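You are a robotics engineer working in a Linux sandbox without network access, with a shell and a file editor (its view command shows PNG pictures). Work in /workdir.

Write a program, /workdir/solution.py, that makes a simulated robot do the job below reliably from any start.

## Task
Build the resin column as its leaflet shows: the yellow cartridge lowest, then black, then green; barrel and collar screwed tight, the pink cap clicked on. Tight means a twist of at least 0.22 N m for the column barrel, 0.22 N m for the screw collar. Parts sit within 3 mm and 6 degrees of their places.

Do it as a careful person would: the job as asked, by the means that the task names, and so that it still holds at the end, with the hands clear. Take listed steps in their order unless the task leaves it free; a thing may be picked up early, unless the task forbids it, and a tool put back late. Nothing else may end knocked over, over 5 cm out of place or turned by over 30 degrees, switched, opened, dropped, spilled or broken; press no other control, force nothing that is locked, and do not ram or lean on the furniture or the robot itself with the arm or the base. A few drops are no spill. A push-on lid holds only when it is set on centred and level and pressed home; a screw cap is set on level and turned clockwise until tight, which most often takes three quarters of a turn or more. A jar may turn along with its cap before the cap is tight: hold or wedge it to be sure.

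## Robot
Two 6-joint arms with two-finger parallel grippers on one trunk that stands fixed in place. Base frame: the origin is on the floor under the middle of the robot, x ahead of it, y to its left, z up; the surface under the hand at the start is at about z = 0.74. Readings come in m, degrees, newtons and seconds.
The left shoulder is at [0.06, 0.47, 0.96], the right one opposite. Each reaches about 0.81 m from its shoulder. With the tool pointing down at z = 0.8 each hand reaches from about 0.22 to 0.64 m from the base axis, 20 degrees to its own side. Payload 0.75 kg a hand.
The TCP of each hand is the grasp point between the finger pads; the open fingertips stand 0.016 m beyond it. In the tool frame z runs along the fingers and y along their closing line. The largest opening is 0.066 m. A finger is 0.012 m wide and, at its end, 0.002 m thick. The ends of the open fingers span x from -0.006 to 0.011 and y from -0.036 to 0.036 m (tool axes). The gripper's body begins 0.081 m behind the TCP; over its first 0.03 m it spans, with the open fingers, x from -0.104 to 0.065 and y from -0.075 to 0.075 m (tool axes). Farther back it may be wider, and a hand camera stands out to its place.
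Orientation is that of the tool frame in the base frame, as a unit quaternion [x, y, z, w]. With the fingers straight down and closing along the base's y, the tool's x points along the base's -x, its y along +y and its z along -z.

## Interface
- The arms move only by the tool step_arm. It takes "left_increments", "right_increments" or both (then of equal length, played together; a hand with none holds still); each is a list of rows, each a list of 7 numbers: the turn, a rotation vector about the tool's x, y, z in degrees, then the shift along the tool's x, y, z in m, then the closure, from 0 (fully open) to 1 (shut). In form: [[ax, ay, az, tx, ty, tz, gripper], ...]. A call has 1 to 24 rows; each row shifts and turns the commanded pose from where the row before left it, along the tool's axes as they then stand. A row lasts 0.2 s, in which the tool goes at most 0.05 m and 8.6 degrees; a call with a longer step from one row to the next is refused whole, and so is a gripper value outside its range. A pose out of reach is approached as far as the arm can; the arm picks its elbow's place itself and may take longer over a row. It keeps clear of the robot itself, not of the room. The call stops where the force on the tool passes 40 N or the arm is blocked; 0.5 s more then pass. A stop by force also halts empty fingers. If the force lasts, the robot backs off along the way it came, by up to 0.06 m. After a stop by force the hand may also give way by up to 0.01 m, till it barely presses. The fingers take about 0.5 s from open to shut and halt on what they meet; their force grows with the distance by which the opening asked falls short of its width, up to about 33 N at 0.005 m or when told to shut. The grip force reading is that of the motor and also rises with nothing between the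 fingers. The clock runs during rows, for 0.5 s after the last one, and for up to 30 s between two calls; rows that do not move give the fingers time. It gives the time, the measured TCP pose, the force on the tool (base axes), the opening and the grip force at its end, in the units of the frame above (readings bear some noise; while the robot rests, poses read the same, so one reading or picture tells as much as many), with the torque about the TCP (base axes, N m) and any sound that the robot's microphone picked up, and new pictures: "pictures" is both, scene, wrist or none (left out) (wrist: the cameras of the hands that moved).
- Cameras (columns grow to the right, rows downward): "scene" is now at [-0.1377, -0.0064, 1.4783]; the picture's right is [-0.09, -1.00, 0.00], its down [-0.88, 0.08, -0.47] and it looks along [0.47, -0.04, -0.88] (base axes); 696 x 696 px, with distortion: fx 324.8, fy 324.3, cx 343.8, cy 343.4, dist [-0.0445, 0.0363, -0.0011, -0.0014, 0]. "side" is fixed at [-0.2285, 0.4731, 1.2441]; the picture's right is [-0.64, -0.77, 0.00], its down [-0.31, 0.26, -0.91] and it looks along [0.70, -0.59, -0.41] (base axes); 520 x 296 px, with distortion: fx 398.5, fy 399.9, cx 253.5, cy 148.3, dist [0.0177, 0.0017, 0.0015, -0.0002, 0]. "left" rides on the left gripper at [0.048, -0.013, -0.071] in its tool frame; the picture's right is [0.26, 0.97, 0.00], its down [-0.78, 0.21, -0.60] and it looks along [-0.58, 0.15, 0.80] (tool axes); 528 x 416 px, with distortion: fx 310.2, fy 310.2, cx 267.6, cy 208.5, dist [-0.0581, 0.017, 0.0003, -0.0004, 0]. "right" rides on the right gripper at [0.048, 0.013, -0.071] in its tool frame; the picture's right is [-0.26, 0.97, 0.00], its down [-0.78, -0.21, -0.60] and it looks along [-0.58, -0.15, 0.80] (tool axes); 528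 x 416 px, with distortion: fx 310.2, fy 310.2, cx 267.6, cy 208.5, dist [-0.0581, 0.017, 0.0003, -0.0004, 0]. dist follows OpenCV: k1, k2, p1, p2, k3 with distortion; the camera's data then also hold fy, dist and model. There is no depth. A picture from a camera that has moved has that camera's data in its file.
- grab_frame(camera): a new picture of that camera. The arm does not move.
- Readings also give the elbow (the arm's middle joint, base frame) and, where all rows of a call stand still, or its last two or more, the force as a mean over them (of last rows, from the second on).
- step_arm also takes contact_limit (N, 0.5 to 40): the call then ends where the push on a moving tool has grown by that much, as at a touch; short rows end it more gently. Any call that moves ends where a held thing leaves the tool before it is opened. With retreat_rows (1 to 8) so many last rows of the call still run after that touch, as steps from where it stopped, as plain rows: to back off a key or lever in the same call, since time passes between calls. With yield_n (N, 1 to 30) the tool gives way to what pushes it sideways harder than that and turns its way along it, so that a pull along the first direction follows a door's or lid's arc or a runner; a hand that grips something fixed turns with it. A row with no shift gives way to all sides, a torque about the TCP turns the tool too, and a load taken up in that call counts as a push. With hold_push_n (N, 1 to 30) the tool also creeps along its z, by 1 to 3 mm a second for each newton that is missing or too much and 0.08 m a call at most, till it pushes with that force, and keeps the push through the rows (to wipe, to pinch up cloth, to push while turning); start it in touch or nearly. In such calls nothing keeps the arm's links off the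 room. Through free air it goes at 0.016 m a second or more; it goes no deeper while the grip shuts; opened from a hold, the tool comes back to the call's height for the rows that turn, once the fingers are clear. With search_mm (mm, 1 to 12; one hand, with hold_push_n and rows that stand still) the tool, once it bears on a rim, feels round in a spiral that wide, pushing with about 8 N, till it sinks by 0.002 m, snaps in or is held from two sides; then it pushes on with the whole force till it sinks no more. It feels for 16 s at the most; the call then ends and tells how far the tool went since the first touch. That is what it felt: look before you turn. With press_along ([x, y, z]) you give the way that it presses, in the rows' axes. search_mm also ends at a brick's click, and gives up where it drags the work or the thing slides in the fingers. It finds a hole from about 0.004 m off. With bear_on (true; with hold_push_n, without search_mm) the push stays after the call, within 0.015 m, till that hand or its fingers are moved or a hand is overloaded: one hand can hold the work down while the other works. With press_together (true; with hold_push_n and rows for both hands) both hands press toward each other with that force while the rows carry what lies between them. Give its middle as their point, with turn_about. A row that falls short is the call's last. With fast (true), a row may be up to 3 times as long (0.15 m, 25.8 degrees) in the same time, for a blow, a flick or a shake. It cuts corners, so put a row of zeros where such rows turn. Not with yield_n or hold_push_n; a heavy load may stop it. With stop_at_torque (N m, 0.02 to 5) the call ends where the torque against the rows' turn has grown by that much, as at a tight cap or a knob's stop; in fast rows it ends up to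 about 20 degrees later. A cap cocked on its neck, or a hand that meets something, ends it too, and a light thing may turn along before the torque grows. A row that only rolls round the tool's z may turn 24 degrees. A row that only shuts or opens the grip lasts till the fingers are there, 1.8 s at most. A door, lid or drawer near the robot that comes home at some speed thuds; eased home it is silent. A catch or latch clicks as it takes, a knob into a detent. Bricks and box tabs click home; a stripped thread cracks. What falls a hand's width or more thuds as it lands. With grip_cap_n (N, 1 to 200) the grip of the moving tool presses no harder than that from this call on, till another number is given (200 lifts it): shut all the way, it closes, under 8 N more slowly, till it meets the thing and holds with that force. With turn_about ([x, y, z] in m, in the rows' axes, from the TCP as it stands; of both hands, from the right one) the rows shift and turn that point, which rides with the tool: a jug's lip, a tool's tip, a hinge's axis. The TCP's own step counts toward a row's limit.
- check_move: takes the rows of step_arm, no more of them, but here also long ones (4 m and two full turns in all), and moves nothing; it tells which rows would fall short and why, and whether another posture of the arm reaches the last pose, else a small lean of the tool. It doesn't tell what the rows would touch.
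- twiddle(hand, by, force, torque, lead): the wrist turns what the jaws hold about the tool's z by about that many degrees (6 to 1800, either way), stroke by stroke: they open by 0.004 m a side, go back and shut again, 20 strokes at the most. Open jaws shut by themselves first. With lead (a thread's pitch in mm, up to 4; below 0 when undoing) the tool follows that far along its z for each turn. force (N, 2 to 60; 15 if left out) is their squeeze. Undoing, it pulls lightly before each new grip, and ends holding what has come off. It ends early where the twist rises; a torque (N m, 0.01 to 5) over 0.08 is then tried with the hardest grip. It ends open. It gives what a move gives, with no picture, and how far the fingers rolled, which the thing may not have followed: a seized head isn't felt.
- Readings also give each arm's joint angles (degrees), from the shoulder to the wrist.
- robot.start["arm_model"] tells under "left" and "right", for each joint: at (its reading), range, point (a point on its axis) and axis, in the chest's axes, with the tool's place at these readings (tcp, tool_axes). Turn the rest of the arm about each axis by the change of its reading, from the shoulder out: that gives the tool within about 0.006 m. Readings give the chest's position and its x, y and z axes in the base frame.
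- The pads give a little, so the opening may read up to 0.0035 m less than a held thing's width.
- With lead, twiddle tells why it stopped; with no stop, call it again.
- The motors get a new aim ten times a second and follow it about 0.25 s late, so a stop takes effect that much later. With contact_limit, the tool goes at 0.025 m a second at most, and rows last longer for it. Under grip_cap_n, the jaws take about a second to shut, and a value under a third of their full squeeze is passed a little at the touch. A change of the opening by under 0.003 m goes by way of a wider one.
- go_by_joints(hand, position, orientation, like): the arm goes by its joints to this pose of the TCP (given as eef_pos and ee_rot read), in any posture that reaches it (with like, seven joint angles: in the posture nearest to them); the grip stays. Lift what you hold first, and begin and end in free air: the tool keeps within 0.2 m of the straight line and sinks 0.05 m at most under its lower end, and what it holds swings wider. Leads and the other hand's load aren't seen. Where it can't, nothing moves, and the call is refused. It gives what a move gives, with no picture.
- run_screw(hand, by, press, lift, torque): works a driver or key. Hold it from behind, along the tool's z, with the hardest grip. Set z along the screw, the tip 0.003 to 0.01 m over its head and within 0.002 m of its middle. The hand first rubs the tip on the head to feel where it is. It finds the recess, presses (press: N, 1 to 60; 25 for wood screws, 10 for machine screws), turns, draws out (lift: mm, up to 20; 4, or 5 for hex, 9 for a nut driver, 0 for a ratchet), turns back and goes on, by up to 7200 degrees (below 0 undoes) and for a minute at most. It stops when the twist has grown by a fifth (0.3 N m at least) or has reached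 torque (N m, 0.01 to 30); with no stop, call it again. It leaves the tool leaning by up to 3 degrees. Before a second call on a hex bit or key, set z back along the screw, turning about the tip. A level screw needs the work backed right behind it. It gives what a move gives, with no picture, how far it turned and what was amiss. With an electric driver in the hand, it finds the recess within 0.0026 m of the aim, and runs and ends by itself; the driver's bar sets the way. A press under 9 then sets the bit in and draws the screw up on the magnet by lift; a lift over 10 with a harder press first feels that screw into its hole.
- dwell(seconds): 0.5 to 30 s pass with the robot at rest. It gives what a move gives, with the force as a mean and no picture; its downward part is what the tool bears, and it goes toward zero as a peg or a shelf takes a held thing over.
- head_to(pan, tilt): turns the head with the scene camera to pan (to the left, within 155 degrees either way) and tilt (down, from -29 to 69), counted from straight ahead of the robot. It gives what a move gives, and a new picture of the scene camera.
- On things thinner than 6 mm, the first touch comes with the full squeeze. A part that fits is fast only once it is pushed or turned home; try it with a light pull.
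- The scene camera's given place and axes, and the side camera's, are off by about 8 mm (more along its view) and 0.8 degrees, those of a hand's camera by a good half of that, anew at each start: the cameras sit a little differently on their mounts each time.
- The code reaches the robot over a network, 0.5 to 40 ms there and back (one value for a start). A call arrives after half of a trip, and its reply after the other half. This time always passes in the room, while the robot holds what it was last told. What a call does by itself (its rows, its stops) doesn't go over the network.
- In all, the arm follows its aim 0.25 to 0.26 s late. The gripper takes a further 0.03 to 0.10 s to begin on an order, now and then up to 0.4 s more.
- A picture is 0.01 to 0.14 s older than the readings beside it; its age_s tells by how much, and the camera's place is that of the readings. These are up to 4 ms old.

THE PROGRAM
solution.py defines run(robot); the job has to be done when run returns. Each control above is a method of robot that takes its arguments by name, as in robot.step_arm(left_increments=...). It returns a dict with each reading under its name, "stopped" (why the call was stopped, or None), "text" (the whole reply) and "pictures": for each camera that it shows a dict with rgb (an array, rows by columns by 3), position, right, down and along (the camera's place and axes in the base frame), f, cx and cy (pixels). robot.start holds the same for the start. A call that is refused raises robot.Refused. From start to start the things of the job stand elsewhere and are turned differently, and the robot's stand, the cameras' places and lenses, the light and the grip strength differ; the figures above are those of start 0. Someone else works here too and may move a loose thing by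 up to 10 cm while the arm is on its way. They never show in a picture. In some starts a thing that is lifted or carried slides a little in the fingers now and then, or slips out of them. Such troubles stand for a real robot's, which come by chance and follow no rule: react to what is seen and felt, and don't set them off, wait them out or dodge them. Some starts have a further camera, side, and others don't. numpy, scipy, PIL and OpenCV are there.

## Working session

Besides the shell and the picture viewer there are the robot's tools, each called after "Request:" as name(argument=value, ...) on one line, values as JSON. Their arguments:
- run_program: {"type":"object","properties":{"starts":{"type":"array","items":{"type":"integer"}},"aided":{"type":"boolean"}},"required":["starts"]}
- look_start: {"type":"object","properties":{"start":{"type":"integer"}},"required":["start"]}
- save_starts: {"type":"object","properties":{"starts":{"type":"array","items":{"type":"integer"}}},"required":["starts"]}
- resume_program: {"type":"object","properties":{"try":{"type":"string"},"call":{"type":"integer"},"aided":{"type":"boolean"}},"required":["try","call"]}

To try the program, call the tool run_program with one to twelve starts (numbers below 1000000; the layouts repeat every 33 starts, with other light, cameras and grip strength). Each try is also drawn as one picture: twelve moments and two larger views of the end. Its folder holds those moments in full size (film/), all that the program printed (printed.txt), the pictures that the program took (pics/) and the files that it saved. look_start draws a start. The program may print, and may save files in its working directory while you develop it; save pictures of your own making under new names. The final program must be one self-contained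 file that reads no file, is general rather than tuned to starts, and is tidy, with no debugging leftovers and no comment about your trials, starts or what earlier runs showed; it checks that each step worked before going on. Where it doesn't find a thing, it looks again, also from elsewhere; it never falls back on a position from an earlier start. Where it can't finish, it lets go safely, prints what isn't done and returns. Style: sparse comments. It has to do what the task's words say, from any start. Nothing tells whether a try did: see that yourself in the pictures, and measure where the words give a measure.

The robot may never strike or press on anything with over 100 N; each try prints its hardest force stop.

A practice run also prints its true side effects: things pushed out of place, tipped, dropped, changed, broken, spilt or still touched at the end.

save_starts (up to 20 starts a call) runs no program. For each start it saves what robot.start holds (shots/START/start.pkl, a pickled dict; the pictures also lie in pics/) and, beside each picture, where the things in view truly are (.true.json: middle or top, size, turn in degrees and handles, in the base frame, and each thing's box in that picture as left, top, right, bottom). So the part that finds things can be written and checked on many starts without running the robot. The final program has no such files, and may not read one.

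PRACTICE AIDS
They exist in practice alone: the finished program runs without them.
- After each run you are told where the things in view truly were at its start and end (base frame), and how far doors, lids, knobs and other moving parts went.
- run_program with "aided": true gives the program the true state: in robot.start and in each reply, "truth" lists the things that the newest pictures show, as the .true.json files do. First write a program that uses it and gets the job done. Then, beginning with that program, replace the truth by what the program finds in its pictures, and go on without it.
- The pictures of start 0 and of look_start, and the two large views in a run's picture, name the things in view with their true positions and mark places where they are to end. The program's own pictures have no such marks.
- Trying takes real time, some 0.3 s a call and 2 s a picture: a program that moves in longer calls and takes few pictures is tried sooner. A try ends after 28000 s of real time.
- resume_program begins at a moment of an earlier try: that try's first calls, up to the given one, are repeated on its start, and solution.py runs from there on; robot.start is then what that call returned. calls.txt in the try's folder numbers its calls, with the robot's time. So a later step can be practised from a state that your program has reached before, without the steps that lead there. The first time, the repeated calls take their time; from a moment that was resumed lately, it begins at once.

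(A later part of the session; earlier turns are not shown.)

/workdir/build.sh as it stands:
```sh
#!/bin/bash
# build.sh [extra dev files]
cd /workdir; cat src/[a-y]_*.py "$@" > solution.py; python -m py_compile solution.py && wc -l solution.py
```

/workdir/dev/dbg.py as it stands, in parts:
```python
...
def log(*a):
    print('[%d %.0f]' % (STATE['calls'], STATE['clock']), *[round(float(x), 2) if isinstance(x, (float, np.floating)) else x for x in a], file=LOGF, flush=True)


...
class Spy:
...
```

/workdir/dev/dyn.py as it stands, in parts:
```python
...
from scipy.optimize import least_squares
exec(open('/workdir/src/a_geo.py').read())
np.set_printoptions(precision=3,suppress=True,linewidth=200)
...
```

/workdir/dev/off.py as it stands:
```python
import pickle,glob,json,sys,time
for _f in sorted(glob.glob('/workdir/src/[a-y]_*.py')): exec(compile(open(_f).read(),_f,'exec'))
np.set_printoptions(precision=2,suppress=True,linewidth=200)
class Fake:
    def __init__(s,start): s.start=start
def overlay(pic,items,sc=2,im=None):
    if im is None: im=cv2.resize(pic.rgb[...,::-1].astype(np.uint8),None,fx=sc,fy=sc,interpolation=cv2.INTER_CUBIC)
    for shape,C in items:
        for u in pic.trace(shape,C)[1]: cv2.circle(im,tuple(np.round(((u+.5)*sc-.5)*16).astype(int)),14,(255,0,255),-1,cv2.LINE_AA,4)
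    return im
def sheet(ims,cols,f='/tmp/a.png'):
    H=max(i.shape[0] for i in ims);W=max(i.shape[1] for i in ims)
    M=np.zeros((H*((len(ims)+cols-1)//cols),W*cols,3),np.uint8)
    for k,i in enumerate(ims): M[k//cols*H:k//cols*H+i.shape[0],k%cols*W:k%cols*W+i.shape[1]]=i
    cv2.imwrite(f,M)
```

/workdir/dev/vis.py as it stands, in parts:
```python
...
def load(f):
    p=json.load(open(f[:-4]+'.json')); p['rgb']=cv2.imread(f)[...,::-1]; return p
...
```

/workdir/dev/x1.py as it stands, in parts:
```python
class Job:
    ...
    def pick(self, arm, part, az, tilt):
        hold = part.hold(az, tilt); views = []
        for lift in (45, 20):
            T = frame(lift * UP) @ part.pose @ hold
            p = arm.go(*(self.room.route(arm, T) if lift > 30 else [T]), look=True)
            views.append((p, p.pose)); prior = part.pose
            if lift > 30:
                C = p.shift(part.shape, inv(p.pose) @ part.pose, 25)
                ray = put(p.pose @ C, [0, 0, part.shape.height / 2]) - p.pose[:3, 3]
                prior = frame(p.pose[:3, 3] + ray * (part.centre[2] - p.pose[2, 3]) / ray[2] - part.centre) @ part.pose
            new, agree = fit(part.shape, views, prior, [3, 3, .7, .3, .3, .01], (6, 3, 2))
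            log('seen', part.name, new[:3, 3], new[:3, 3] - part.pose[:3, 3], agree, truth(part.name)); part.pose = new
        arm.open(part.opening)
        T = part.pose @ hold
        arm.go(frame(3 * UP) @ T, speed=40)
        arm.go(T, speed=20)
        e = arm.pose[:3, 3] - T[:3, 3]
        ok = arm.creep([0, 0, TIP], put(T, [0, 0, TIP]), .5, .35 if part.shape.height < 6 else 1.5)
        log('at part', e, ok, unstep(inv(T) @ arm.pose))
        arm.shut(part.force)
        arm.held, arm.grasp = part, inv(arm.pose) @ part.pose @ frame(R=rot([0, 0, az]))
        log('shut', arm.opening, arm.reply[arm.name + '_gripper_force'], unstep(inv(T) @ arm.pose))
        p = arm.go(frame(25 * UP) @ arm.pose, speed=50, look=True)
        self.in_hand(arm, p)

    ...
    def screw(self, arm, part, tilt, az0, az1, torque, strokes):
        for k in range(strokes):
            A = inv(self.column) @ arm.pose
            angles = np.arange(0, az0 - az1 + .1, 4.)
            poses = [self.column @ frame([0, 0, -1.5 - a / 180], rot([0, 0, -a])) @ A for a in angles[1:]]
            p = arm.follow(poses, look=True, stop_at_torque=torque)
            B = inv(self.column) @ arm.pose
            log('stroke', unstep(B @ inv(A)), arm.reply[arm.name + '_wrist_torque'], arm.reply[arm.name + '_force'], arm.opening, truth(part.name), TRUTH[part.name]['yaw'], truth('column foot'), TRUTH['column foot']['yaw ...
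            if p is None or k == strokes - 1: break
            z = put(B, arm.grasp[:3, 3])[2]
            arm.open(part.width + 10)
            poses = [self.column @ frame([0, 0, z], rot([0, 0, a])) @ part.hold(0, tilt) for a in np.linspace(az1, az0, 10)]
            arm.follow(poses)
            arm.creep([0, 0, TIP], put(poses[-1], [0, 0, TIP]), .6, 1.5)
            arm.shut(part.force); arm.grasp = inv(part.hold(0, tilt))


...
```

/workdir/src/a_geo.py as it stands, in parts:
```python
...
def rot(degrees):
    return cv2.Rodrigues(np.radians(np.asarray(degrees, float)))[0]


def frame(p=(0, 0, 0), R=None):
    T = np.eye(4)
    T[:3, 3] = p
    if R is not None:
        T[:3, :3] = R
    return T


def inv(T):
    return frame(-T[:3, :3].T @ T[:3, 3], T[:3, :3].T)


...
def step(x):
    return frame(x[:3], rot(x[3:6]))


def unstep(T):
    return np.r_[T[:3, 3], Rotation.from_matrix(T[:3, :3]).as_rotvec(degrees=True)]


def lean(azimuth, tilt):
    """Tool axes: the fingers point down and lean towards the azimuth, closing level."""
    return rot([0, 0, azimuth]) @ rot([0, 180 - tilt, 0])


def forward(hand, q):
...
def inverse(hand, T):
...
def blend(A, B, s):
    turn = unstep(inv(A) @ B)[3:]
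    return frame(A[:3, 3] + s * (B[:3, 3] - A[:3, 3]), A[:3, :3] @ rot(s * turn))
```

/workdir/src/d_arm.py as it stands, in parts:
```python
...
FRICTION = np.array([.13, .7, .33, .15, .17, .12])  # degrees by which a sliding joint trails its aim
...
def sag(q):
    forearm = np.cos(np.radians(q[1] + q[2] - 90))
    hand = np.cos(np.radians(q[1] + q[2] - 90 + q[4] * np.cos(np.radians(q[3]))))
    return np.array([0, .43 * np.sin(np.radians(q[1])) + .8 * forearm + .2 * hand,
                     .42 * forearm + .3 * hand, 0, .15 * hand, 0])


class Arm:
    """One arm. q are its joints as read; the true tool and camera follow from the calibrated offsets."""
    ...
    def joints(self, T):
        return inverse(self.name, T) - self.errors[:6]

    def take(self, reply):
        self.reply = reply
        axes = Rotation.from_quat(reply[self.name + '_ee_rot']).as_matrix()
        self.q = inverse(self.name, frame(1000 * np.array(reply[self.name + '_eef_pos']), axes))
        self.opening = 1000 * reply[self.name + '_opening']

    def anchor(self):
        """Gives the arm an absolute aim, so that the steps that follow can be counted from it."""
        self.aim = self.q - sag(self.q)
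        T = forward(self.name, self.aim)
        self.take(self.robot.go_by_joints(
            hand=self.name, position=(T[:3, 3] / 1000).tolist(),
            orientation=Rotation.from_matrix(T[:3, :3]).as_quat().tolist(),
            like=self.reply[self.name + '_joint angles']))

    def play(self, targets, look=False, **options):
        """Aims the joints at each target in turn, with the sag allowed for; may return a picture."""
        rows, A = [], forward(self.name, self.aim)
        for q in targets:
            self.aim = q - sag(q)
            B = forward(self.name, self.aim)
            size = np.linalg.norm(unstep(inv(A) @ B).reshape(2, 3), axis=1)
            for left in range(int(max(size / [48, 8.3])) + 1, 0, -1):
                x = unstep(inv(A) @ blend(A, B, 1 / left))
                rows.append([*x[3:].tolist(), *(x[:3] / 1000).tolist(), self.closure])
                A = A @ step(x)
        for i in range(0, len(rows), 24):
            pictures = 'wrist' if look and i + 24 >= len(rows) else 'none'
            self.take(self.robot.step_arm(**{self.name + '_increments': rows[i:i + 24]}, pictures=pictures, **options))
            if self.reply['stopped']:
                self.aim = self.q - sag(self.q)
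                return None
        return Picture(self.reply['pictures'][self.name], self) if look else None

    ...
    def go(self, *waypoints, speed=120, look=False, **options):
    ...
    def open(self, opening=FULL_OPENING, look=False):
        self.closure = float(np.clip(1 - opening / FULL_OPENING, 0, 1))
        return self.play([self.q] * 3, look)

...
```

Request:
run_program(starts=[9])

```text
start 9: the program ran to its end; ended at 159 s after 85 calls; force stops 0; side effects: none; picture: runs/012_start9/film.png
truly, at the start (base frame, m): large frit middle [0.37, 0.235, 0.761], turned -90.0 degrees; seal ring middle [0.37, 0.005, 0.76], turned -90.0 degrees; resin cartridge middle [0.313, 0.054, 0.763], turned -154.0 degrees; carbon cartridge middle [0.314, 0.306, 0.764], turned 164.0 degrees; guard cartridge middle [0.433, 0.305, 0.764], turned -166.0 degrees; small frit middle [0.37, 0.32, 0.761], turned -90.0 degrees; column head middle [0.532, 0.253, 0.77], turned -100.0 degrees; column barrel middle [0.464, 0.241, 0.802], turned 27.0 degrees; screw collar middle [0.324, -0.096, 0.758], turned -57.0 degrees; luer cap middle [0.463, -0.077, 0.756], turned -26.0 degrees; column foot middle [0.47, 0.12, 0.778], turned -90.0 degrees; column kit board middle [0.44, 0.12, 0.75], turned -90.0 degrees; blue scrub top middle [0.47, 0.585, 0.758]; folded scrub top middle [0.459, -0.324, 0.769], turned -89.0 degrees; folded scrub top middle [0.476, -0.319, 0.749], turned -91.0 degrees; resin column leaflet middle [0.733, 0.081, 0.873], turned -90.0 degrees
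truly, at the end (base frame, m): large frit middle [0.37, 0.235, 0.761], turned -90.0 degrees; seal ring middle [0.37, 0.005, 0.76], turned -90.0 degrees; resin cartridge middle [0.313, 0.054, 0.763], turned -154.0 degrees; carbon cartridge middle [0.314, 0.306, 0.764], turned 164.0 degrees; guard cartridge middle [0.433, 0.305, 0.764], turned -166.0 degrees; small frit middle [0.37, 0.32, 0.761], turned -90.0 degrees; column head middle [0.532, 0.253, 0.77], turned -100.0 degrees; column barrel middle [0.464, 0.241, 0.802], turned 27.0 degrees; screw collar middle [0.324, -0.096, 0.758], turned -57.0 degrees; luer cap middle [0.463, -0.077, 0.756], turned -26.0 degrees; column foot middle [0.47, 0.12, 0.778], turned -90.0 degrees; column kit board middle [0.44, 0.12, 0.75], turned -90.0 degrees; resin column leaflet middle [0.733, 0.081, 0.873], turned -90.0 degrees; folded scrub top middle [0.459, -0.324, 0.769], turned -89.0 degrees; folded scrub top middle [0.476, -0.319, 0.749], turned -91.0 degrees
[7 11] first          [-0.07 -0.09  0.18  0.05 -0.07  0.04] [0.17 0.65 0.28 0.22 0.08 0.26]
[14 28] tiny 0.002     [-0.08  0.27 -0.51 -0.1   0.55 -0.1 ] [0.16 0.7  0.29 0.17 0.09 0.19]
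[21 46] tiny 0.006     [ 0.03 -0.15  0.09 -0.02  0.17 -0.03] [ 0.14  0.78  0.15  0.09  0.21 -0.03]
[28 63] tiny 0.02      [-0.09 -0.02 -0.21  0.01  0.51 -0.34] [0.08 0.78 0.29 0.15 0.12 0.12]
[35 81] tiny 0.05      [-0.09  0.04 -0.61 -0.03  0.93  0.01] [0.13 0.66 0.34 0.17 0.17 0.13]
[41 88] anchor         [ 0.12  0.07 -0.18 -0.08  0.16  0.3 ] [ 0.25  0.77  0.3  -0.04  0.16  0.33]
[48 106] still          [-0.01  0.12 -0.02 -0.03  0.04 -0.13] [0.2  0.76 0.18 0.12 0.06 0.27]
[49 108]   res [ 1.25 -2.7   2.39 -3.41  0.93 -2.22]
[54 114] B              [ 1.46 -0.38  3.79 -2.6   1.33 -1.15] [0.5  1.55 0.35 0.41 0.71 0.37]
[55 117]   res [ 1.54 -0.08  2.84 -0.56  2.73 -1.77]
[60 124] A              [ 1.8  -0.14  3.31 -0.81  2.5  -1.85] [ 0.17  0.85 -0.28  0.25  0.5   0.03]
[61 127]   res [ 1.68 -0.33  4.74 -2.42  1.31 -0.97]
[66 134] B              [ 1.82 -0.1   4.52 -2.39  1.39 -0.8 ] [ 0.26  1.11 -0.33  0.15  0.45  0.15]
[67 136]   res [ 1.88 -0.55  3.74 -0.82  2.2  -1.55]
[72 143] A              [ 1.82 -0.35  3.73 -0.88  2.35 -1.75] [ 0.24  0.79 -0.03  0.18  0.2   0.07]
[78 151] anchor         [ 0.04 -0.01  0.05  0.07 -0.01 -0.02] [0.19 0.64 0.34 0.03 0.09 0.21]
[79 153]    REPLY None the left wrist leant on something, up to 7 N
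[85 159] B anchor       [ 1.78 -0.34  2.54 -1.05  0.53 -0.13] [0.59 1.53 0.77 0.61 0.73 0.59]
```

```bash
cd /workdir; cat > dev/e8.py <<'EOF'


def run(robot):
    robot = Spy(robot); arm = Arm(robot, 'left'); other = Arm(robot, 'right'); other.anchor()
    other.go(frame([330, -400, 1030], lean(15, 10)), speed=200); arm.anchor()
    big = FRICTION * 2 + .8
    def jq():
        j = np.array(arm.reply['left_joint angles']); return np.array([-j[0], j[1] + 11.21, j[3] - 11.2, -j[4], j[5] - .06, -j[6] - .05])
    def probe(tag):
        o = []; q = S['q']
        for s in (1, -1, 1, -1):
            arm.play([q + s * big * u for u in (.3, .6, .8, 1, 1)]); o.append(np.r_[jq() - q - s * big, arm.q - jq()])
        arm.play([q]); o = np.array(o)
        log('%-10s' % tag, o.mean(0)[:6], unstep(inv(forward('left', q)) @ forward('left', q + o.mean(0)[:6])), abs(o[:, 6:]).max())
    A = frame([400, 200, 950], lean(-35, 10)); arm.go(A); S = dict(q=arm.joints(A))
    for k in range(3): probe('base')
    for x in ([0, .04, 0, 0, 0, 0], [0, -.14, 0, 0, 0, 0], [0, 0, 0, 0, .004, 0], [0, 0, 0, 0, -.014, 0], [0, 0, 0, 0, .04, 0], [0, 0, 0, 0, -.14, 0]):
        for k in range(4):
            arm.take(robot.step_arm(left_increments=[[*x[3:], *(v / 1000 for v in x[:3]), 0]] * 24))
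        arm.aim = inverse('left', forward('left', arm.aim) @ step(96 * np.array(x)))
        S['q'] = arm.aim + sag(arm.aim + sag(arm.aim))
        probe('%g' % sum(x))
    arm.go(A); S['q'] = arm.joints(A); arm.anchor(); probe('anchor')
    B = frame([470, 100, 930], lean(0, 30) @ rot([0, 0, 70]))
    for k in range(2):
        for T in (B, A):
            arm.go(T, speed=200); S['q'] = arm.joints(T); log('  res', arm.q - S['q']); probe('AB')
    print(open('log.txt').read())
EOF
./build.sh dev/dbg.py dev/e8.py
```

```text
728 solution.py
```

Request:
run_program(starts=[9])

```text
start 9: the program ran to its end; ended at 244 s after 104 calls; force stops 0; side effects: none; picture: runs/013_start9/film.png
truly, at the start (base frame, m): large frit middle [0.37, 0.235, 0.761], turned -90.0 degrees; seal ring middle [0.37, 0.005, 0.76], turned -90.0 degrees; resin cartridge middle [0.313, 0.054, 0.763], turned -154.0 degrees; carbon cartridge middle [0.314, 0.306, 0.764], turned 164.0 degrees; guard cartridge middle [0.433, 0.305, 0.764], turned -166.0 degrees; small frit middle [0.37, 0.32, 0.761], turned -90.0 degrees; column head middle [0.532, 0.253, 0.77], turned -100.0 degrees; column barrel middle [0.464, 0.241, 0.802], turned 27.0 degrees; screw collar middle [0.324, -0.096, 0.758], turned -57.0 degrees; luer cap middle [0.463, -0.077, 0.756], turned -26.0 degrees; column foot middle [0.47, 0.12, 0.778], turned -90.0 degrees; column kit board middle [0.44, 0.12, 0.75], turned -90.0 degrees; blue scrub top middle [0.47, 0.585, 0.758]; folded scrub top middle [0.459, -0.324, 0.769], turned -89.0 degrees; folded scrub top middle [0.476, -0.319, 0.749], turned -91.0 degrees; resin column leaflet middle [0.733, 0.081, 0.873], turned -90.0 degrees
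truly, at the end (base frame, m): large frit middle [0.37, 0.235, 0.761], turned -90.0 degrees; seal ring middle [0.37, 0.005, 0.76], turned -90.0 degrees; resin cartridge middle [0.313, 0.054, 0.763], turned -154.0 degrees; carbon cartridge middle [0.314, 0.306, 0.764], turned 164.0 degrees; guard cartridge middle [0.433, 0.305, 0.764], turned -166.0 degrees; small frit middle [0.37, 0.32, 0.761], turned -90.0 degrees; column head middle [0.532, 0.253, 0.77], turned -100.0 degrees; column barrel middle [0.464, 0.241, 0.802], turned 27.0 degrees; screw collar middle [0.324, -0.096, 0.758], turned -57.0 degrees; luer cap middle [0.463, -0.077, 0.756], turned -26.0 degrees; column foot middle [0.47, 0.12, 0.778], turned -90.0 degrees; column kit board middle [0.44, 0.12, 0.75], turned -90.0 degrees; folded scrub top middle [0.459, -0.324, 0.769], turned -89.0 degrees; folded scrub top middle [0.476, -0.319, 0.749], turned -91.0 degrees; resin column leaflet middle [0.733, 0.081, 0.873], turned -90.0 degrees; blue scrub top middle [0.47, 0.585, 0.758]
[9 15] base       [-0.05 -0.05  0.13  0.03  0.05 -0.15] [ 0.9  -0.2   0.21 -0.03  0.12 -0.08] 0.15
[14 22] base       [ 0.1  -0.    0.13 -0.07 -0.15  0.1 ] [ 0.24  0.58  0.59  0.04 -0.02 -0.03] 0.22
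[19 29] base       [ 0.    0.02  0.03 -0.02 -0.08  0.05] [-0.03 -0.04  0.31  0.02 -0.02  0.04] 0.1
[28 57] 0.04       [-0.47  0.01  0.13  0.11 -0.15 -0.57] [ 0.41 -3.26  0.64 -0.01 -0.02 -0.05] 0.14
[37 85] -0.14      [ 0.08 -0.19  0.25 -0.05 -0.13  0.25] [ 0.72  0.53 -0.25  0.04 -0.06  0.15] 0.12
[46 113] 0.004      [ 0.07 -0.28  0.53  0.07 -0.65  0.26] [ 0.45  0.73  0.35 -0.03 -0.4   0.24] 0.19
[55 141] -0.014     [ 0.05 -0.02 -0.07 -0.07 -0.    0.11] [-0.5   0.12 -0.45  0.06 -0.09  0.02] 0.17
[64 169] 0.04       [-0.04  0.03  0.11  0.03 -0.13  0.09] [ 0.21 -0.21  0.73 -0.02  0.    0.15] 0.1
[73 197] -0.14      [ 0.01 -0.15  0.22  0.   -0.1  -0.02] [ 0.75  0.13 -0.21  0.   -0.03 -0.02] 0.19
[80 206] anchor     [ 0.03 -0.13  0.08  0.03 -0.03  0.  ] [ 0.2   0.33 -0.57 -0.03 -0.07 -0.01] 0.09
[81 209]   res [ 0.03 -0.34  0.34 -0.1  -0.15 -0.11]
[86 216] AB         [-0.12  0.    0.05 -0.12  0.05  0.04] [-0.18 -1.54 -0.17  0.15  0.02  0.1 ] 0.11
[87 218]   res [ 0.07  0.19 -0.24  0.18  0.01 -0.06]
[92 225] AB         [ 0.03 -0.2   0.38  0.16 -0.3   0.1 ] [ 0.9   0.74  0.25 -0.13 -0.13  0.15] 0.18
[93 228]   res [-0.18  0.06  0.05 -0.15 -0.22 -0.24]
[98 235] AB         [ 0.08  0.03  0.13 -0.02 -0.23  0.07] [ 0.32 -0.01  0.97  0.04 -0.06  0.04] 0.17
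[99 238]   res [-0.09 -0.04  0.21  0.08 -0.25 -0.07]
[104 244] AB         [ 0.05 -0.05  0.18 -0.04 -0.25 -0.1 ] [ 0.13  0.27  0.45  0.04 -0.12 -0.17] 0.14
```

```bash
cd /workdir; python - <<'EOF'
s=open('src/d_arm.py').read()
s=s.replace('''        self.aim = self.q - sag(self.q)
        T = forward(self.name, self.aim)
        self.take(self.robot.go_by_joints(
            hand=self.name, position=(T[:3, 3] / 1000).tolist(),
            orientation=Rotation.from_matrix(T[:3, :3]).as_quat().tolist(),
            like=self.reply[self.name + '_joint angles']))
''','''        T = forward(self.name, self.q - sag(self.q))
        position, quaternion = (T[:3, 3] / 1000).round(4), Rotation.from_matrix(T[:3, :3]).as_quat().round(3)
        self.aim = frame(1000 * position, Rotation.from_quat(quaternion).as_matrix())
        self.take(self.robot.go_by_joints(hand=self.name, position=position.tolist(), orientation=quaternion.tolist(),
                                          like=self.reply[self.name + '_joint angles']))
''')
s=s.replace('''        rows, A = [], forward(self.name, self.aim)
        for q in targets:
            self.aim = q - sag(q)
            B = forward(self.name, self.aim)
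            size = np.linalg.norm(unstep(inv(A) @ B).reshape(2, 3), axis=1)
            for left in range(int(max(size / [48, 8.3])) + 1, 0, -1):
                x = unstep(inv(A) @ blend(A, B, 1 / left))
                rows.append([*x[3:].tolist(), *(x[:3] / 1000).tolist(), self.closure])
                A = A @ step(x)
''','''        rows = []
        for q in targets:
            B = forward(self.name, q - sag(q))
            for left in range(int(max(span(self.aim, B) / [48, 8.3])) + 1, 0, -1):
                x = unstep(inv(self.aim) @ blend(self.aim, B, 1 / left))
                turn, shift = x[3:].round(2), (x[:3] / 1000).round(4)  # the robot's own resolution
                rows.append([*turn.tolist(), *shift.tolist(), self.closure])
                self.aim = self.aim @ step(np.r_[1000 * shift, turn])
''')
s=s.replace('''                self.aim = self.q - sag(self.q)
                return None''','''                self.aim = forward(self.name, self.q)
                return None''')
s=s.replace('''            size = np.linalg.norm(unstep(inv(A) @ B).reshape(2, 3), axis=1)
            n = int(max(size[0], 4 * size[1]) / speed * 5) + 2''','''            n = int(max(span(A, B) * [1, 4]) / speed * 5) + 2''')
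open('src/d_arm.py','w').write(s)
s=open('src/a_geo.py').read()
s=s.replace('''def lean(''','''def span(A, B):
    """The distance and the angle between two poses."""
    return np.linalg.norm(unstep(inv(A) @ B).reshape(2, 3), axis=1)


def lean(''')
open('src/a_geo.py','w').write(s)
import re
s=open('src/c_vision.py').read()
s=re.sub(r'\bspans\b','bands',s); s=re.sub(r'\bspan\b','band',s)
open('src/c_vision.py','w').write(s)
s=open('src/e_calib.py').read()
s=re.sub(r'\bspans\b','bands',s)
open('src/e_calib.py','w').write(s)
s=open('dev/x1.py').read()
s=s.replace("""        log('shut',""","""        arm.grasp[1, 3] = 0
        log('shut',""")
s=s.replace("            if p is None or k == strokes - 1: break\n","            if p is None or k == strokes - 1 or arm.opening < 20: break\n")
open('dev/x1.py','w').write(s)
EOF
./build.sh dev/dbg.py dev/x1.py; python dev/mont.py /tmp/a.png 3 1 rot runs/011_start2/pics/{017,030,032,062,077,092}_left.png
```

```text
869 solution.py[ WARN:0@0.009] global loadsave.cpp:275 findDecoder imread_('runs/011_start2/pics/017_left.png'): can't open/read file: check file path/integrity
Traceback (most recent call last):
  File "/workdir/dev/mont.py", line 9, in <module>
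    if rot: im=im[::-1,::-1].copy()
               ~~^^^^^^^^^^^
TypeError: 'NoneType' object is not subscriptable
```

View /tmp/a.png

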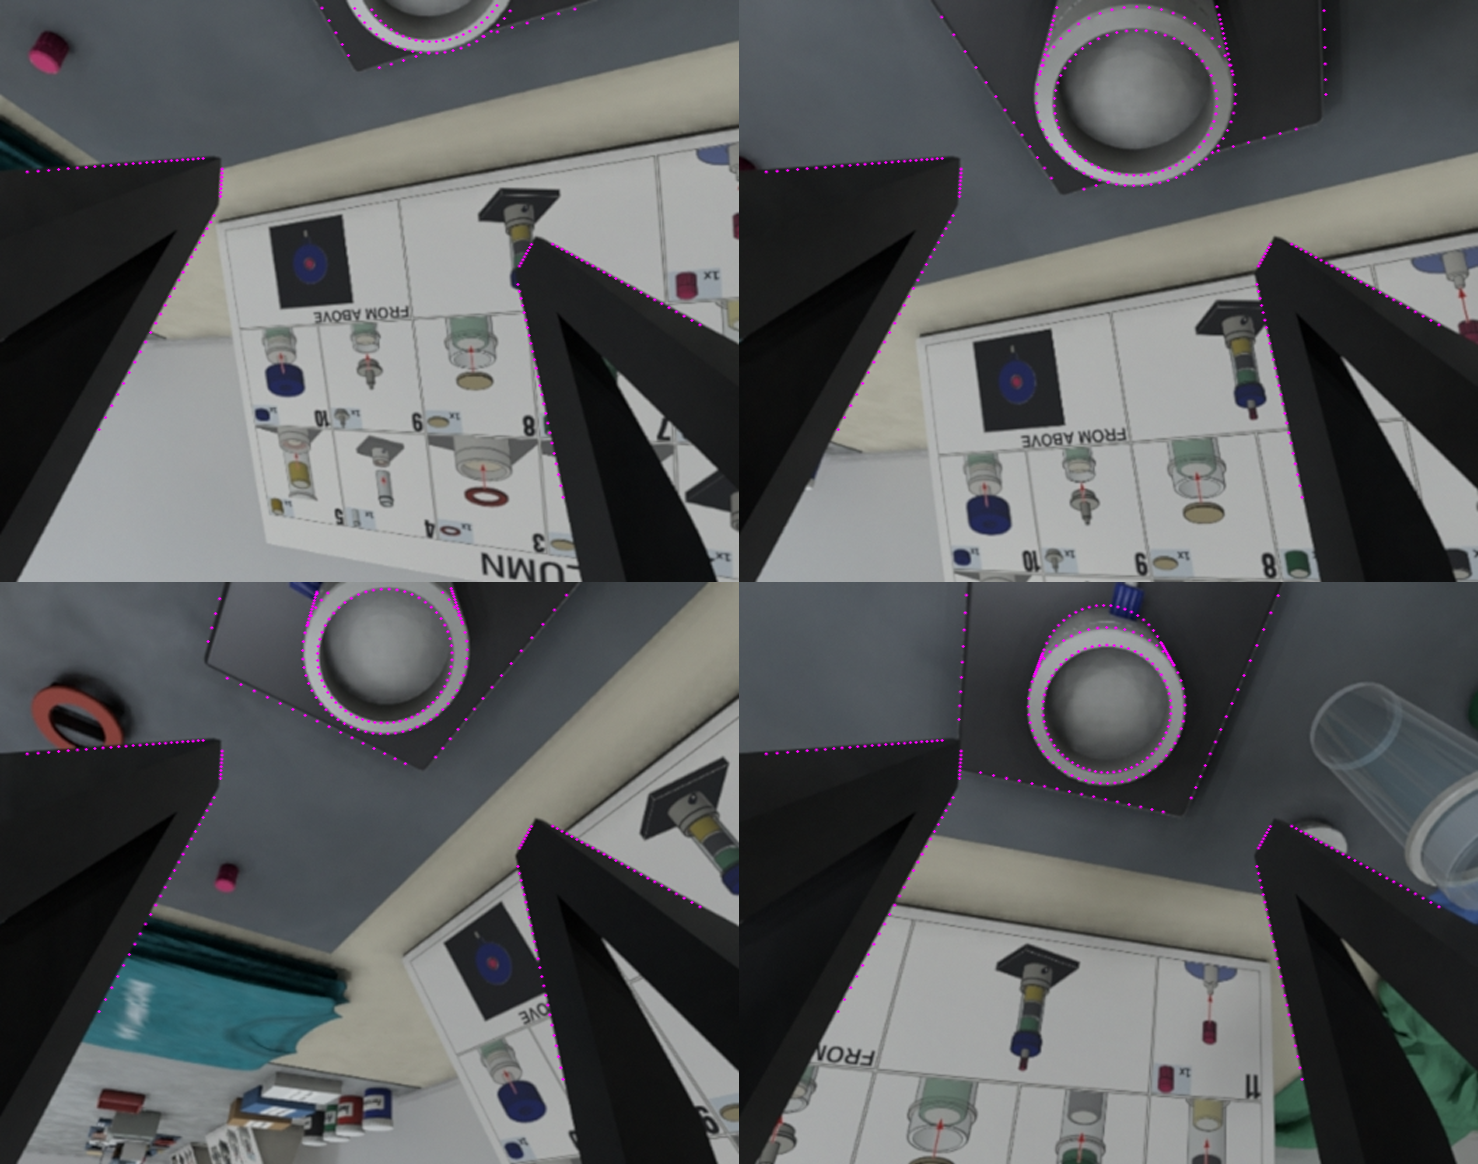

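Request:
run_program(starts=[2,9], aided=true)

```text
start 2: the program ran to its end; ended at 308 s after 102 calls; force stops 0; side effects: none; picture: runs/014_start2/film.png
truly, at the start (base frame, m): large frit middle [0.37, 0.285, 0.76], turned -90.0 degrees; seal ring middle [0.37, 0.055, 0.76], turned -90.0 degrees; resin cartridge middle [0.346, 0.125, 0.763], turned -118.0 degrees; carbon cartridge middle [0.274, 0.062, 0.755], turned 121.0 degrees; guard cartridge middle [0.369, 0.184, 0.763], turned -137.0 degrees; small frit middle [0.37, 0.37, 0.761], turned -90.0 degrees; column head middle [0.537, 0.268, 0.769], turned -116.0 degrees; column barrel middle [0.545, 0.341, 0.802], turned 127.0 degrees; screw collar middle [0.53, -0.009, 0.758], turned 152.0 degrees; luer cap middle [0.46, -0.005, 0.756], turned -56.0 degrees; column foot middle [0.47, 0.17, 0.777], turned -90.0 degrees; column kit board middle [0.44, 0.17, 0.749], turned -90.0 degrees; folded scrub top middle [0.459, -0.274, 0.769], turned -89.0 degrees; folded scrub top middle [0.476, -0.269, 0.749], turned -91.0 degrees; blue scrub top middle [0.47, 0.635, 0.758]; resin column leaflet middle [0.736, 0.144, 0.873], turned -87.0 degrees
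truly, at the end (base frame, m): large frit middle [0.47, 0.169, 0.796], turned -90.0 degrees; seal ring middle [0.47, 0.169, 0.8], turned -62.0 degrees; resin cartridge middle [0.346, 0.125, 0.763], turned -118.0 degrees; carbon cartridge middle [0.274, 0.062, 0.755], turned 121.0 degrees; guard cartridge middle [0.369, 0.184, 0.763], turned -137.0 degrees; small frit middle [0.37, 0.369, 0.761], turned -90.0 degrees; column head middle [0.537, 0.268, 0.77], turned -116.0 degrees; column barrel middle [0.523, 0.127, 0.797], turned 29.0 degrees; screw collar middle [0.53, -0.009, 0.758], turned 152.0 degrees; luer cap middle [0.46, -0.005, 0.756], turned -56.0 degrees; column foot middle [0.47, 0.17, 0.777], turned -90.0 degrees; column kit board middle [0.44, 0.17, 0.749], turned -90.0 degrees; resin column leaflet middle [0.736, 0.144, 0.873], turned -87.0 degrees; folded scrub top middle [0.459, -0.274, 0.769], turned -89.0 degrees; folded scrub top middle [0.476, -0.269, 0.749], turned -91.0 degrees

start 9: the program ran to its end; ended at 540 s after 170 calls; force stops 0; side effects: none; picture: runs/014_start9/film.png
truly, at the start (base frame, m): large frit middle [0.37, 0.235, 0.761], turned -90.0 degrees; seal ring middle [0.37, 0.005, 0.76], turned -90.0 degrees; resin cartridge middle [0.313, 0.054, 0.763], turned -154.0 degrees; carbon cartridge middle [0.314, 0.306, 0.764], turned 164.0 degrees; guard cartridge middle [0.433, 0.305, 0.764], turned -166.0 degrees; small frit middle [0.37, 0.32, 0.761], turned -90.0 degrees; column head middle [0.532, 0.253, 0.77], turned -100.0 degrees; column barrel middle [0.464, 0.241, 0.802], turned 27.0 degrees; screw collar middle [0.324, -0.096, 0.758], turned -57.0 degrees; luer cap middle [0.463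, -0.077, 0.756], turned -26.0 degrees; column foot middle [0.47, 0.12, 0.778], turned -90.0 degrees; column kit board middle [0.44, 0.12, 0.75], turned -90.0 degrees; blue scrub top middle [0.47, 0.585, 0.758]; folded scrub top middle [0.459, -0.324, 0.769], turned -89.0 degrees; folded scrub top middle [0.476, -0.319, 0.749], turned -91.0 degrees; resin column leaflet middle [0.733, 0.081, 0.873], turned -90.0 degrees
truly, at the end (base frame, m): large frit middle [0.471, 0.12, 0.797], turned -149.0 degrees; seal ring middle [0.471, 0.119, 0.8], turned -79.0 degrees; resin cartridge middle [0.313, 0.054, 0.763], turned -154.0 degrees; carbon cartridge middle [0.315, 0.306, 0.764], turned 164.0 degrees; guard cartridge middle [0.434, 0.305, 0.764], turned -166.0 degrees; small frit middle [0.371, 0.32, 0.761], turned -90.0 degrees; column head middle [0.533, 0.253, 0.77], turned -100.0 degrees; column barrel middle [0.471, 0.12, 0.856], turned -128.0 degrees; screw collar middle [0.324, -0.096, 0.758], turned -57.0 degrees; luer cap middle [0.463, -0.077, 0.756], turned -26.0 degrees; column foot middle [0.471, 0.12, 0.778], turned -91.0 degrees; column kit board middle [0.441, 0.12, 0.75], turned -90.0 degrees; resin column leaflet middle [0.733, 0.081, 0.873], turned -90.0 degrees; folded scrub top middle [0.459, -0.324, 0.769], turned -89.0 degrees; folded scrub top middle [0.476, -0.319, 0.749], turned -91.0 degrees
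```

```bash
cd /workdir; cut -c1-200 runs/014_start2/log.txt | tail -n +11; echo; cut -c1-200 runs/014_start9/log.txt | tail -n +11 | grep -v "in hand\|seen\|target"; ls runs/014_start2/pics | grep png | tr '\n' ' '
```

```text
[15 43] plan large frit (np.float64(33.226407340709656), 10, -30, -30)
[16 46] seen large frit [367.75 283.61 756.91] [ 1.12  0.62 -1.07] 0.8 T[370, 285, 760] t0 z[758, 763] @16
[17 48] seen large frit [367.97 283.7  756.81] [ 0.22  0.09 -0.1 ] 0.83 T[370, 285, 760] t0 z[758, 763] @17
[23 66] at part [-0.75  0.16 -0.61] True [-0.21 -0.04 -0.04  0.01 -0.18  0.04]
[24 68] shut 38.3 10.1 [-0.15  0.27 -0.06  0.01 -0.18  0.04]
[25 70] in hand [-0.4   0.35  0.28  0.29  0.28  0.  ] 0.71 38.3 T[369, 285, 785] t1 z[783, 788] @25
[26 74] in hand [-0.09  0.12  0.06 -0.28 -0.11 -0.  ] 0.73 38.3 T[468, 171, 823] t1 z[821, 825] @26
[26 74] target [-0.36  0.05  0.1   0.02 -0.    0.07] 0.85
[27 75] in hand [-0.01 -0.08  0.07  0.05  0.23 -0.  ] 0.73 38.3 T[469, 171, 814] t1 z[811, 816] @27
[27 75] target [-0.41 -0.01  0.07  0.02 -0.    0.03] 0.85
[28 77] hover [-0.3  -0.28 58.49  0.05 -0.14]
[36 100] crept False [-0.56  0.24 58.71  0.26 -0.21]
[37 102] lower 56 [ 0.34 -0.52 56.79 -0.03 -0.  ] [-0.7, -0.5, 1.1]
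[38 103] released T[470, 170, 796] t0 z[794, 798] @38
[40 106] after T[470, 170, 796] t0 z[794, 798] @40 T[470, 170, 777] t0 z[748, 806] @40
[40 106] plan seal ring (np.float64(24.06373206282406), 10, -60, -30)
[41 109] seen seal ring [367.13  53.89 757.64] [-1.39  0.9  -0.35] 0.61 T[370, 55, 760] t0 z[758, 761] @41
[42 111] seen seal ring [367.26  53.64 756.72] [ 0.13 -0.26 -0.91] 0.59 T[370, 55, 760] t0 z[758, 761] @42
[47 125] at part [-0.19  0.56 -0.45] True [-0.27  0.33 -0.1  -0.15  0.09 -0.08]
[48 127] shut 38.6 8.4 [-0.12 -0.15 -0.23 -0.17  0.25  0.12]
[49 129] in hand [-0.78  0.11  0.73 -0.05 -0.45 -0.  ] 0.44 38.8 T[368, 58, 781] t1 z[780, 783] @49
[50 132] in hand [-0.15  0.09 -0.78 -0.28  0.74  0.  ] 0.43 38.8 T[469, 171, 823] t1 z[821, 824] @50
[50 132] target [-0.31 -0.01  0.07  0.02 -0.    0.08] 0.87
[51 134] in hand [-0.08 -0.03 -0.13  0.09 -0.49  0.  ] 0.42 38.8 T[470, 170, 813] t1 z[812, 815] @51
[51 134] target [-0.43  0.08  0.01  0.03 -0.    0.05] 0.86
[52 135] hover [-0.45  0.04 59.24  0.03  0.02]
[60 173] crept False [-0.42  0.42 58.99  0.53 -0.34]
[61 174] lower 56 [ 1.23 -0.08 57.03 -0.21 -0.01] [1.9, -1.3, 0.7]
[62 176] released T[470, 170, 800] t0 z[798, 801] @62
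[64 179] after T[470, 170, 800] t0 z[798, 801] @64 T[470, 170, 777] t0 z[748, 806] @64
[64 179] plan column barrel (np.float64(3.9763216286441163), 10, -15, -30)
[65 183] seen column barrel [543.01 339.55 747.96] [ 1.85 -0.87 -1.02] 0.68 T[545, 341, 802] t0 z[749, 855] @65
[66 184] seen column barrel [543.17 339.63 747.53] [ 0.16  0.08 -0.43] 0.68 T[545, 341, 802] t0 z[749, 855] @66
[70 194] at part [ 0.72 -0.41  0.8 ] True [-0.12 -0.3  -0.09  0.14  0.03 -0.15]
[71 196] shut 39.0 18.1 [-0.46 -0.31 -0.23  0.01 -0.07 -0.14]
[72 198] in hand [ 0.15  0.61  0.63  0.37 -0.29 -0.  ] 0.59 39.0 T[545, 341, 824] t0 z[770, 877] @72
[73 202] in hand [-0.61 -0.3   0.14 -0.21  0.34  0.  ] 0.63 39.0 T[469, 171, 874] t1 z[821, 927] @73
[73 202] target [ 0.08 -0.2  -0.02  0.01 -0.    0.08] 0.8
[74 203] in hand [-0.57 -0.26  0.14 -0.14  0.26  0.  ] 0.63 39.0 T[472, 170, 864] t0 z[811, 917] @74
[74 203] target [ 0.41 -0.43 -0.02  0.01  0.    0.02] 0.77
[75 205] hover [ 0.21  0.25 60.6  -0.13 -0.19]
[83 246] crept False [-1.    0.56 59.24  0.33 -0.55]
[84 248] lower 56 [ 1.41 -0.44 57.61 -0.13  0.05] [-0.7, 0.2, 0.3]
[85 250] lower 54 [ 3.99 -0.   57.3  -0.47  0.31] [1.9, 0.4, 2.2]
[86 252] lower 51 [ 5.58  0.26 57.28 -0.81  0.33] [-1.9, 1.6, 4.1]
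[87 256] stroke [ -0.1   -0.14  -0.61   0.14  -0.06 -60.11] [-0.04, 0.01, -0.04] [-0.8, 0.2, -0.5] 38.6 T[470, 170, 859] t6 z[803, 915] @87 84.0 T[470, 170, 777] t0 z[748, 807] @87 -90.0
[98 303] stroke [ -0.54   0.19  -1.66   0.1   -0.12 -60.26] [-0.02, -0.1, -0.01] [-1.8, 0.4, -2.5] 0.2 T[523, 127, 797] t128 z[739, 854] @98 29.0 T[470, 170, 777] t0 z[748, 806] @98 -90.0
[100 305] released T[523, 127, 797] t128 z[739, 854] @100
[102 308] after T[523, 127, 797] t128 z[739, 854] @102 T[470, 170, 777] t0 z[748, 806] @102

[15 42] plan large frit (np.float64(50.49862762608984), 30, 60, 0)
[29 92] at part [-0.74 -0.13  0.13] False [ 0.23 -0.04 -0.27 -0.34  0.49  0.33]
[30 93] shut 38.2 10.2 [ 1.01  0.69 -0.35 -0.53  0.52  0.22]
[34 102] hover [ 0.95 -0.29 59.31 -0.02  0.17]
[42 130] crept False [-0.03 -0.94 59.85  0.34  0.43]
[43 132] lower 56 [ 0.51 -0.78 58.08  0.12  0.17] [-2.0, 1.6, 1.4]
[44 133] released T[470, 120, 797] t0 z[795, 799] @44
[46 136] after T[470, 120, 797] t0 z[795, 799] @46 T[470, 120, 778] t0 z[748, 807] @46
[46 136] plan seal ring (np.float64(46.176523106076196), 30, -15, 0)
[59 183] at part [-0.77  0.45 -0.96] False [-0.33 -0.2  -0.33 -0.06  0.56 -0.75]
[60 184] shut 38.0 10.5 [-0.5  -0.55 -0.11  0.11  0.53 -1.02]
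[64 193] hover [ 0.18 -0.24 60.33  0.04  0.04]
[72 219] crept False [ 0.21 -1.57 59.79  0.39  0.2 ]
[73 221] lower 56 [ 0.   -1.34 56.9  -0.04 -0.14] [0.5, -0.8, 3.0]
[74 222] released T[470, 119, 800] t0 z[799, 802] @74
[76 225] after T[470, 119, 800] t0 z[799, 802] @76 T[470, 120, 778] t0 z[748, 807] @76
[76 225] plan column barrel (np.float64(22.448523030541562), 30, 15, -45)
[86 255] at part [-0.14 -0.72 -0.13] True [-0.11 -0.27 -0.19  0.39  0.4  -1.3 ]
[87 256] shut 38.8 21.8 [-0.17 -0.7  -0.15  0.5   0.42 -1.33]
[91 265] hover [-0.1  -0.33 59.    0.01  0.07]
[99 296] crept False [-0.43  0.1  59.89  0.56  0.49]
[100 298] lower 56 [-1.49 -0.48 57.28  0.22 -0.01] [-4.2, 3.4, 3.2]
[101 300] lower 54 [-1.25  0.27 56.87  0.13  0.05] [-5.2, 4.2, 4.2]
[102 302] lower 51 [-0.11  0.16 56.92 -0.34  0.05] [-7.5, 4.9, 6.5]
[103 307] stroke [  0.09   1.66  -0.51   0.35  -0.02 -60.18] [-0.06, -0.24, 0.06] [-2.3, 1.1, -2.5] 38.8 T[471, 120, 858] t0 z[805, 911] @103 -63.0 T[471, 120, 777] t0 z[748, 807] @103 -91.0
[108 322] stroke [  0.15   1.85  -0.52   0.52   0.11 -60.34] [-0.06, -0.35, 0.13] [-5.0, 2.8, -3.5] 39.1 T[471, 120, 858] t0 z[805, 911] @108 -124.0 T[471, 120, 778] t0 z[748, 807] @108 -91.0
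[120 373] stroke [  0.31   1.42  -0.78   0.32  -0.08 -60.21] [-0.06, -0.31, 0.12] [-3.0, 1.0, -1.5] 39.4 T[471, 120, 857] t0 z[804, 910] @120 176.0 T[471, 120, 777] t0 z[748, 806] @120 -91.0
[125 387] stroke [  0.31   1.38  -0.7    0.26  -0.03 -60.32] [0.27, 0.09, -0.06] [1.3, 0.2, 2.1] 38.5 T[471, 120, 857] t0 z[804, 910] @125 116.0 T[471, 120, 777] t0 z[748, 807] @125 -91.0
[131 406] stroke [  0.1    1.35  -0.5    0.3    0.02 -60.31] [0.21, 0.1, -0.08] [0.9, 1.7, 1.7] 38.6 T[471, 120, 857] t0 z[804, 910] @131 56.0 T[471, 120, 777] t0 z[748, 807] @131 -91.0
[139 434] stroke [ -0.1    0.95  -0.55   0.2   -0.14 -60.58] [-0.08, -0.27, 0.12] [-2.8, 1.7, -2.4] 39.1 T[471, 120, 856] t0 z[803, 909] @139 -5.0 T[471, 120, 777] t0 z[748, 807] @139 -91.0
[146 459] stroke [  0.21   1.99  -0.26   0.45   0.08 -60.23] [0.19, -0.17, 0.06] [-4.1, 3.5, -1.7] 38.3 T[471, 120, 856] t0 z[803, 909] @146 -65.0 T[471, 120, 778] t0 z[748, 807] @146 -91.0
[154 488] stroke [ -0.11   1.72  -0.22   0.4    0.05 -60.46] [0.0, -0.16, 0.0] [-6.0, 2.7, -0.8] 38.6 T[471, 120, 856] t0 z[803, 909] @154 -128.0 T[471, 120, 778] t0 z[749, 807] @154 -91.0
[165 531]    REPLY stopped in row 5 (left hand): the held thing left the tool; the commanded pose is now the measured one stopped in row 5 (left hand): the held thing left the tool; the commanded pose
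[166 535] stroke [  6.84  -3.37  11.06   0.    -1.51 -59.95] [0.06, 0.03, -0.1] [1.3, -0.2, -0.2] 0.0 T[471, 120, 856] t0 z[803, 909] @166 -128.0 T[471, 120, 778] t0 z[749, 807] @166 -91.0
[168 537] released T[471, 120, 856] t0 z[803, 909] @168
[170 540] after T[471, 120, 856] t0 z[803, 909] @170 T[471, 120, 778] t0 z[749, 807] @170
000_left.png 000_right.png 000_scene.png 000_side.png 006_left.png 007_left.png 010_left.png 011_left.png 013_left.png 014_left.png 016_left.png 019_left.png 020_left.png 022_left.png 023_left.png 035_left.png 036_left.png 038_left.png 051_left.png 053_left.png 054_left.png 056_left.png 058_left.png 067_left.png 068_left.png 070_left.png 084_left.png 085_left.png 086_left.png 089_left.png 090_left.png 097_left.png 099_left.png 100_left.png 113_left.png 114_left.png 115_left.png 116_left.png 130_left.png 133_left.png 134_left.png 
```

```bash
cd /workdir; python - <<'EOF'
exec(open('/workdir/dev/off.py').read())
np.set_printoptions(precision=3)
def jq(j): j=np.array(j); return np.array([-j[0],j[1]+11.227,j[3]-11.227,-j[4],j[5],-j[6]])
def jac(q):
    T=forward('left',q); J=[]
    for d in np.eye(6)*1e-3:
        B=forward('left',q+d); J.append(np.r_[(B[:3,3]-T[:3,3])/1000,np.radians(T[:3,:3]@unstep(inv(T)@B)[3:])]/np.radians(1e-3))
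    return np.array(J).T
for run in ['010_start35','010_start68','009_start2']:
    L=pickle.load(open(f'runs/{run}/log.pkl','rb'))[2:]
    X=np.array([l['aims'][-1]-jq(l['joints']) for l in L]); W=np.array([np.r_[l['force'],l['torque']] for l in L]); Y=np.array([jac(l['q']).T@w for l,w in zip(L,W)])
    print(run,'std tau',Y.std(0),'mean',Y.mean(0))
    for j in range(6):
        c=np.polyfit(np.radians(X[:,j]),Y[:,j],1); print(j,c,'corr %.2f'%np.corrcoef(X[:,j],Y[:,j])[0,1])
L=pickle.load(open(f'runs/010_start35/log.pkl','rb'))
for l in L[10:26]+L[42:48]: print(l['force'],l['torque'],jac(l['q']).T@np.r_[l['force'],l['torque']],l['aims'][-1]-jq(l['joints']))
EOF
```

```text
010_start35 std tau [0.196 0.91  0.77  0.105 0.34  0.031] mean [-0.03   0.163 -0.041 -0.012 -0.111 -0.001]
0 [-21.806  -0.04 ] corr -0.26
1 [-77.795  -1.068] corr -0.92
2 [-91.716  -0.635] corr -0.67
3 [-20.117  -0.005] corr -0.50
4 [-31.63   -0.143] corr -0.27
5 [-3.113 -0.004] corr -0.21
010_start68 std tau [0.223 0.976 0.874 0.125 0.386 0.036] mean [ 0.007  0.184  0.018  0.003 -0.062 -0.001]
0 [-15.187   0.004] corr -0.18
1 [-80.298  -1.023] corr -0.93
2 [-125.725   -0.933] corr -0.63
3 [-6.775  0.002] corr -0.16
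4 [-34.954  -0.083] corr -0.40
5 [-4.942 -0.001] corr -0.45
009_start2 std tau [0.248 0.465 0.806 0.09  0.462 0.035] mean [-0.022 -0.097 -0.315 -0.022 -0.175 -0.013]
0 [-14.519  -0.011] corr -0.09
1 [-41.946  -0.7  ] corr -0.57
2 [-65.761  -0.689] corr -0.30
3 [-4.56 -0.02] corr -0.13
4 [-43.138  -0.224] corr -0.29
5 [-4.359 -0.015] corr -0.39
[0.0, 0.4, 0.8] [-0.13, -0.06, 0.02] [ 0.154 -0.46  -0.292 -0.01  -0.095 -0.03 ] [ 0.087 -0.438 -0.122  0.143 -0.157 -0.054]
[-0.7, 0.5, 0.5] [-0.14, -0.07, 0.02] [ 0.007 -0.328 -0.026 -0.076  0.018 -0.03 ] [ 0.167 -0.288 -0.102  0.043 -0.057  0.046]
[-0.2, -0.2, 1.0] [-0.11, -0.15, -0.01] [-0.129 -0.608 -0.473 -0.035 -0.2    0.006] [ 0.147 -0.538  0.018  0.143  0.043 -0.054]
[-0.9, 0.6, -0.4] [-0.11, -0.12, 0.02] [-0.01   0.042  0.292 -0.038  0.06  -0.025] [ 0.067 -0.688 -0.102  0.043 -0.157 -0.154]
[1.3, -1.0, 0.8] [0.09, 0.12, 0.01] [ 0.008 -0.242 -0.599  0.003 -0.191 -0.006] [-0.013 -0.838 -0.222 -0.057 -0.257 -0.254]
[0.4, -0.5, -0.5] [0.06, 0.01, 0.0] [-0.065  0.237  0.     0.011 -0.069  0.005] [-0.093 -0.988 -0.342  0.043 -0.157 -0.054]
[-0.2, 0.0, -1.0] [0.11, 0.0, 0.01] [-0.042  0.497  0.415  0.051  0.12   0.   ] [-0.173 -1.138 -0.462  0.143 -0.257 -0.154]
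[0.3, -0.4, -1.7] [0.0, 0.02, 0.01] [-0.047  0.722  0.374 -0.044 -0.045 -0.011] [-0.253 -1.288 -0.582  0.043 -0.257 -0.154]
[0.9, -0.9, -3.0] [0.08, 0.04, -0.03] [-0.097  1.316  0.588  0.013 -0.106  0.035] [-0.133 -1.438 -0.702  0.143 -0.257 -0.054]
[2.4, -2.3, -1.5] [0.08, 0.16, -0.01] [-0.156  0.714 -0.397 -0.087 -0.447  0.008] [-0.213 -1.488 -0.622  0.043 -0.057 -0.154]
[0.7, 0.1, -3.8] [-0.08, -0.11, 0.01] [ 0.228  1.472  0.861  0.082 -0.143 -0.011] [ 0.007 -1.638 -0.742 -0.057 -0.157  0.046]
[0.9, 0.5, -3.9] [0.02, 0.06, 0.0] [ 0.406  1.716  1.121  0.136  0.077 -0.002] [-0.073 -1.688 -0.762 -0.157 -0.357 -0.054]
[0.6, -0.6, -3.4] [0.13, 0.06, 0.0] [-0.043  1.565  0.909  0.035  0.049  0.01 ] [-0.153 -1.638 -0.682 -0.157 -0.257 -0.154]
[0.0, 0.2, -3.1] [-0.03, -0.14, -0.01] [ 0.057  1.21   0.862  0.083 -0.02   0.017] [-0.033 -1.788 -0.602 -0.257 -0.357 -0.154]
[2.5, -2.4, -2.2] [0.1, 0.05, 0.02] [-0.119  0.98  -0.257 -0.018 -0.513 -0.012] [-0.113 -1.538 -0.622 -0.157  0.043 -0.254]
[2.5, -0.9, -3.1] [0.06, -0.04, -0.05] [ 0.322  1.297  0.216  0.232 -0.394  0.06 ] [-0.093 -1.588 -0.742 -0.257 -0.057  0.046]
[0.8, -1.1, 2.7] [-0.05, -0.1, 0.01] [-0.146 -1.298 -1.355 -0.036 -0.461 -0.007] [ 0.147 -0.238  0.018  0.143  0.143 -0.054]
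[-0.4, -0.6, 1.0] [-0.03, -0.06, 0.0] [-0.312 -0.501 -0.403 -0.11  -0.113  0.002] [ 0.147 -0.238  0.018  0.143  0.143 -0.054]
[-0.2, -1.0, 2.1] [-0.01, -0.04, 0.01] [-0.384 -0.955 -0.843 -0.142 -0.202 -0.007] [ 0.147 -0.238 -0.082  0.143  0.143 -0.054]
[0.0, 0.1, 1.4] [0.02, 0.01, 0.01] [ 0.044 -0.587 -0.405  0.021 -0.015 -0.008] [ 0.047 -0.238 -0.082  0.143  0.143 -0.054]
[0.3, 0.6, 2.0] [-0.01, -0.04, -0.01] [ 0.275 -0.903 -0.629  0.138 -0.075  0.012] [ 0.047 -0.338 -0.082  0.143  0.143 -0.054]
[-0.8, 1.0, 0.8] [0.01, -0.02, 0.01] [ 0.133 -0.34   0.107  0.065  0.211 -0.007] [ 0.047 -0.338 -0.182  0.143  0.143 -0.054]
```

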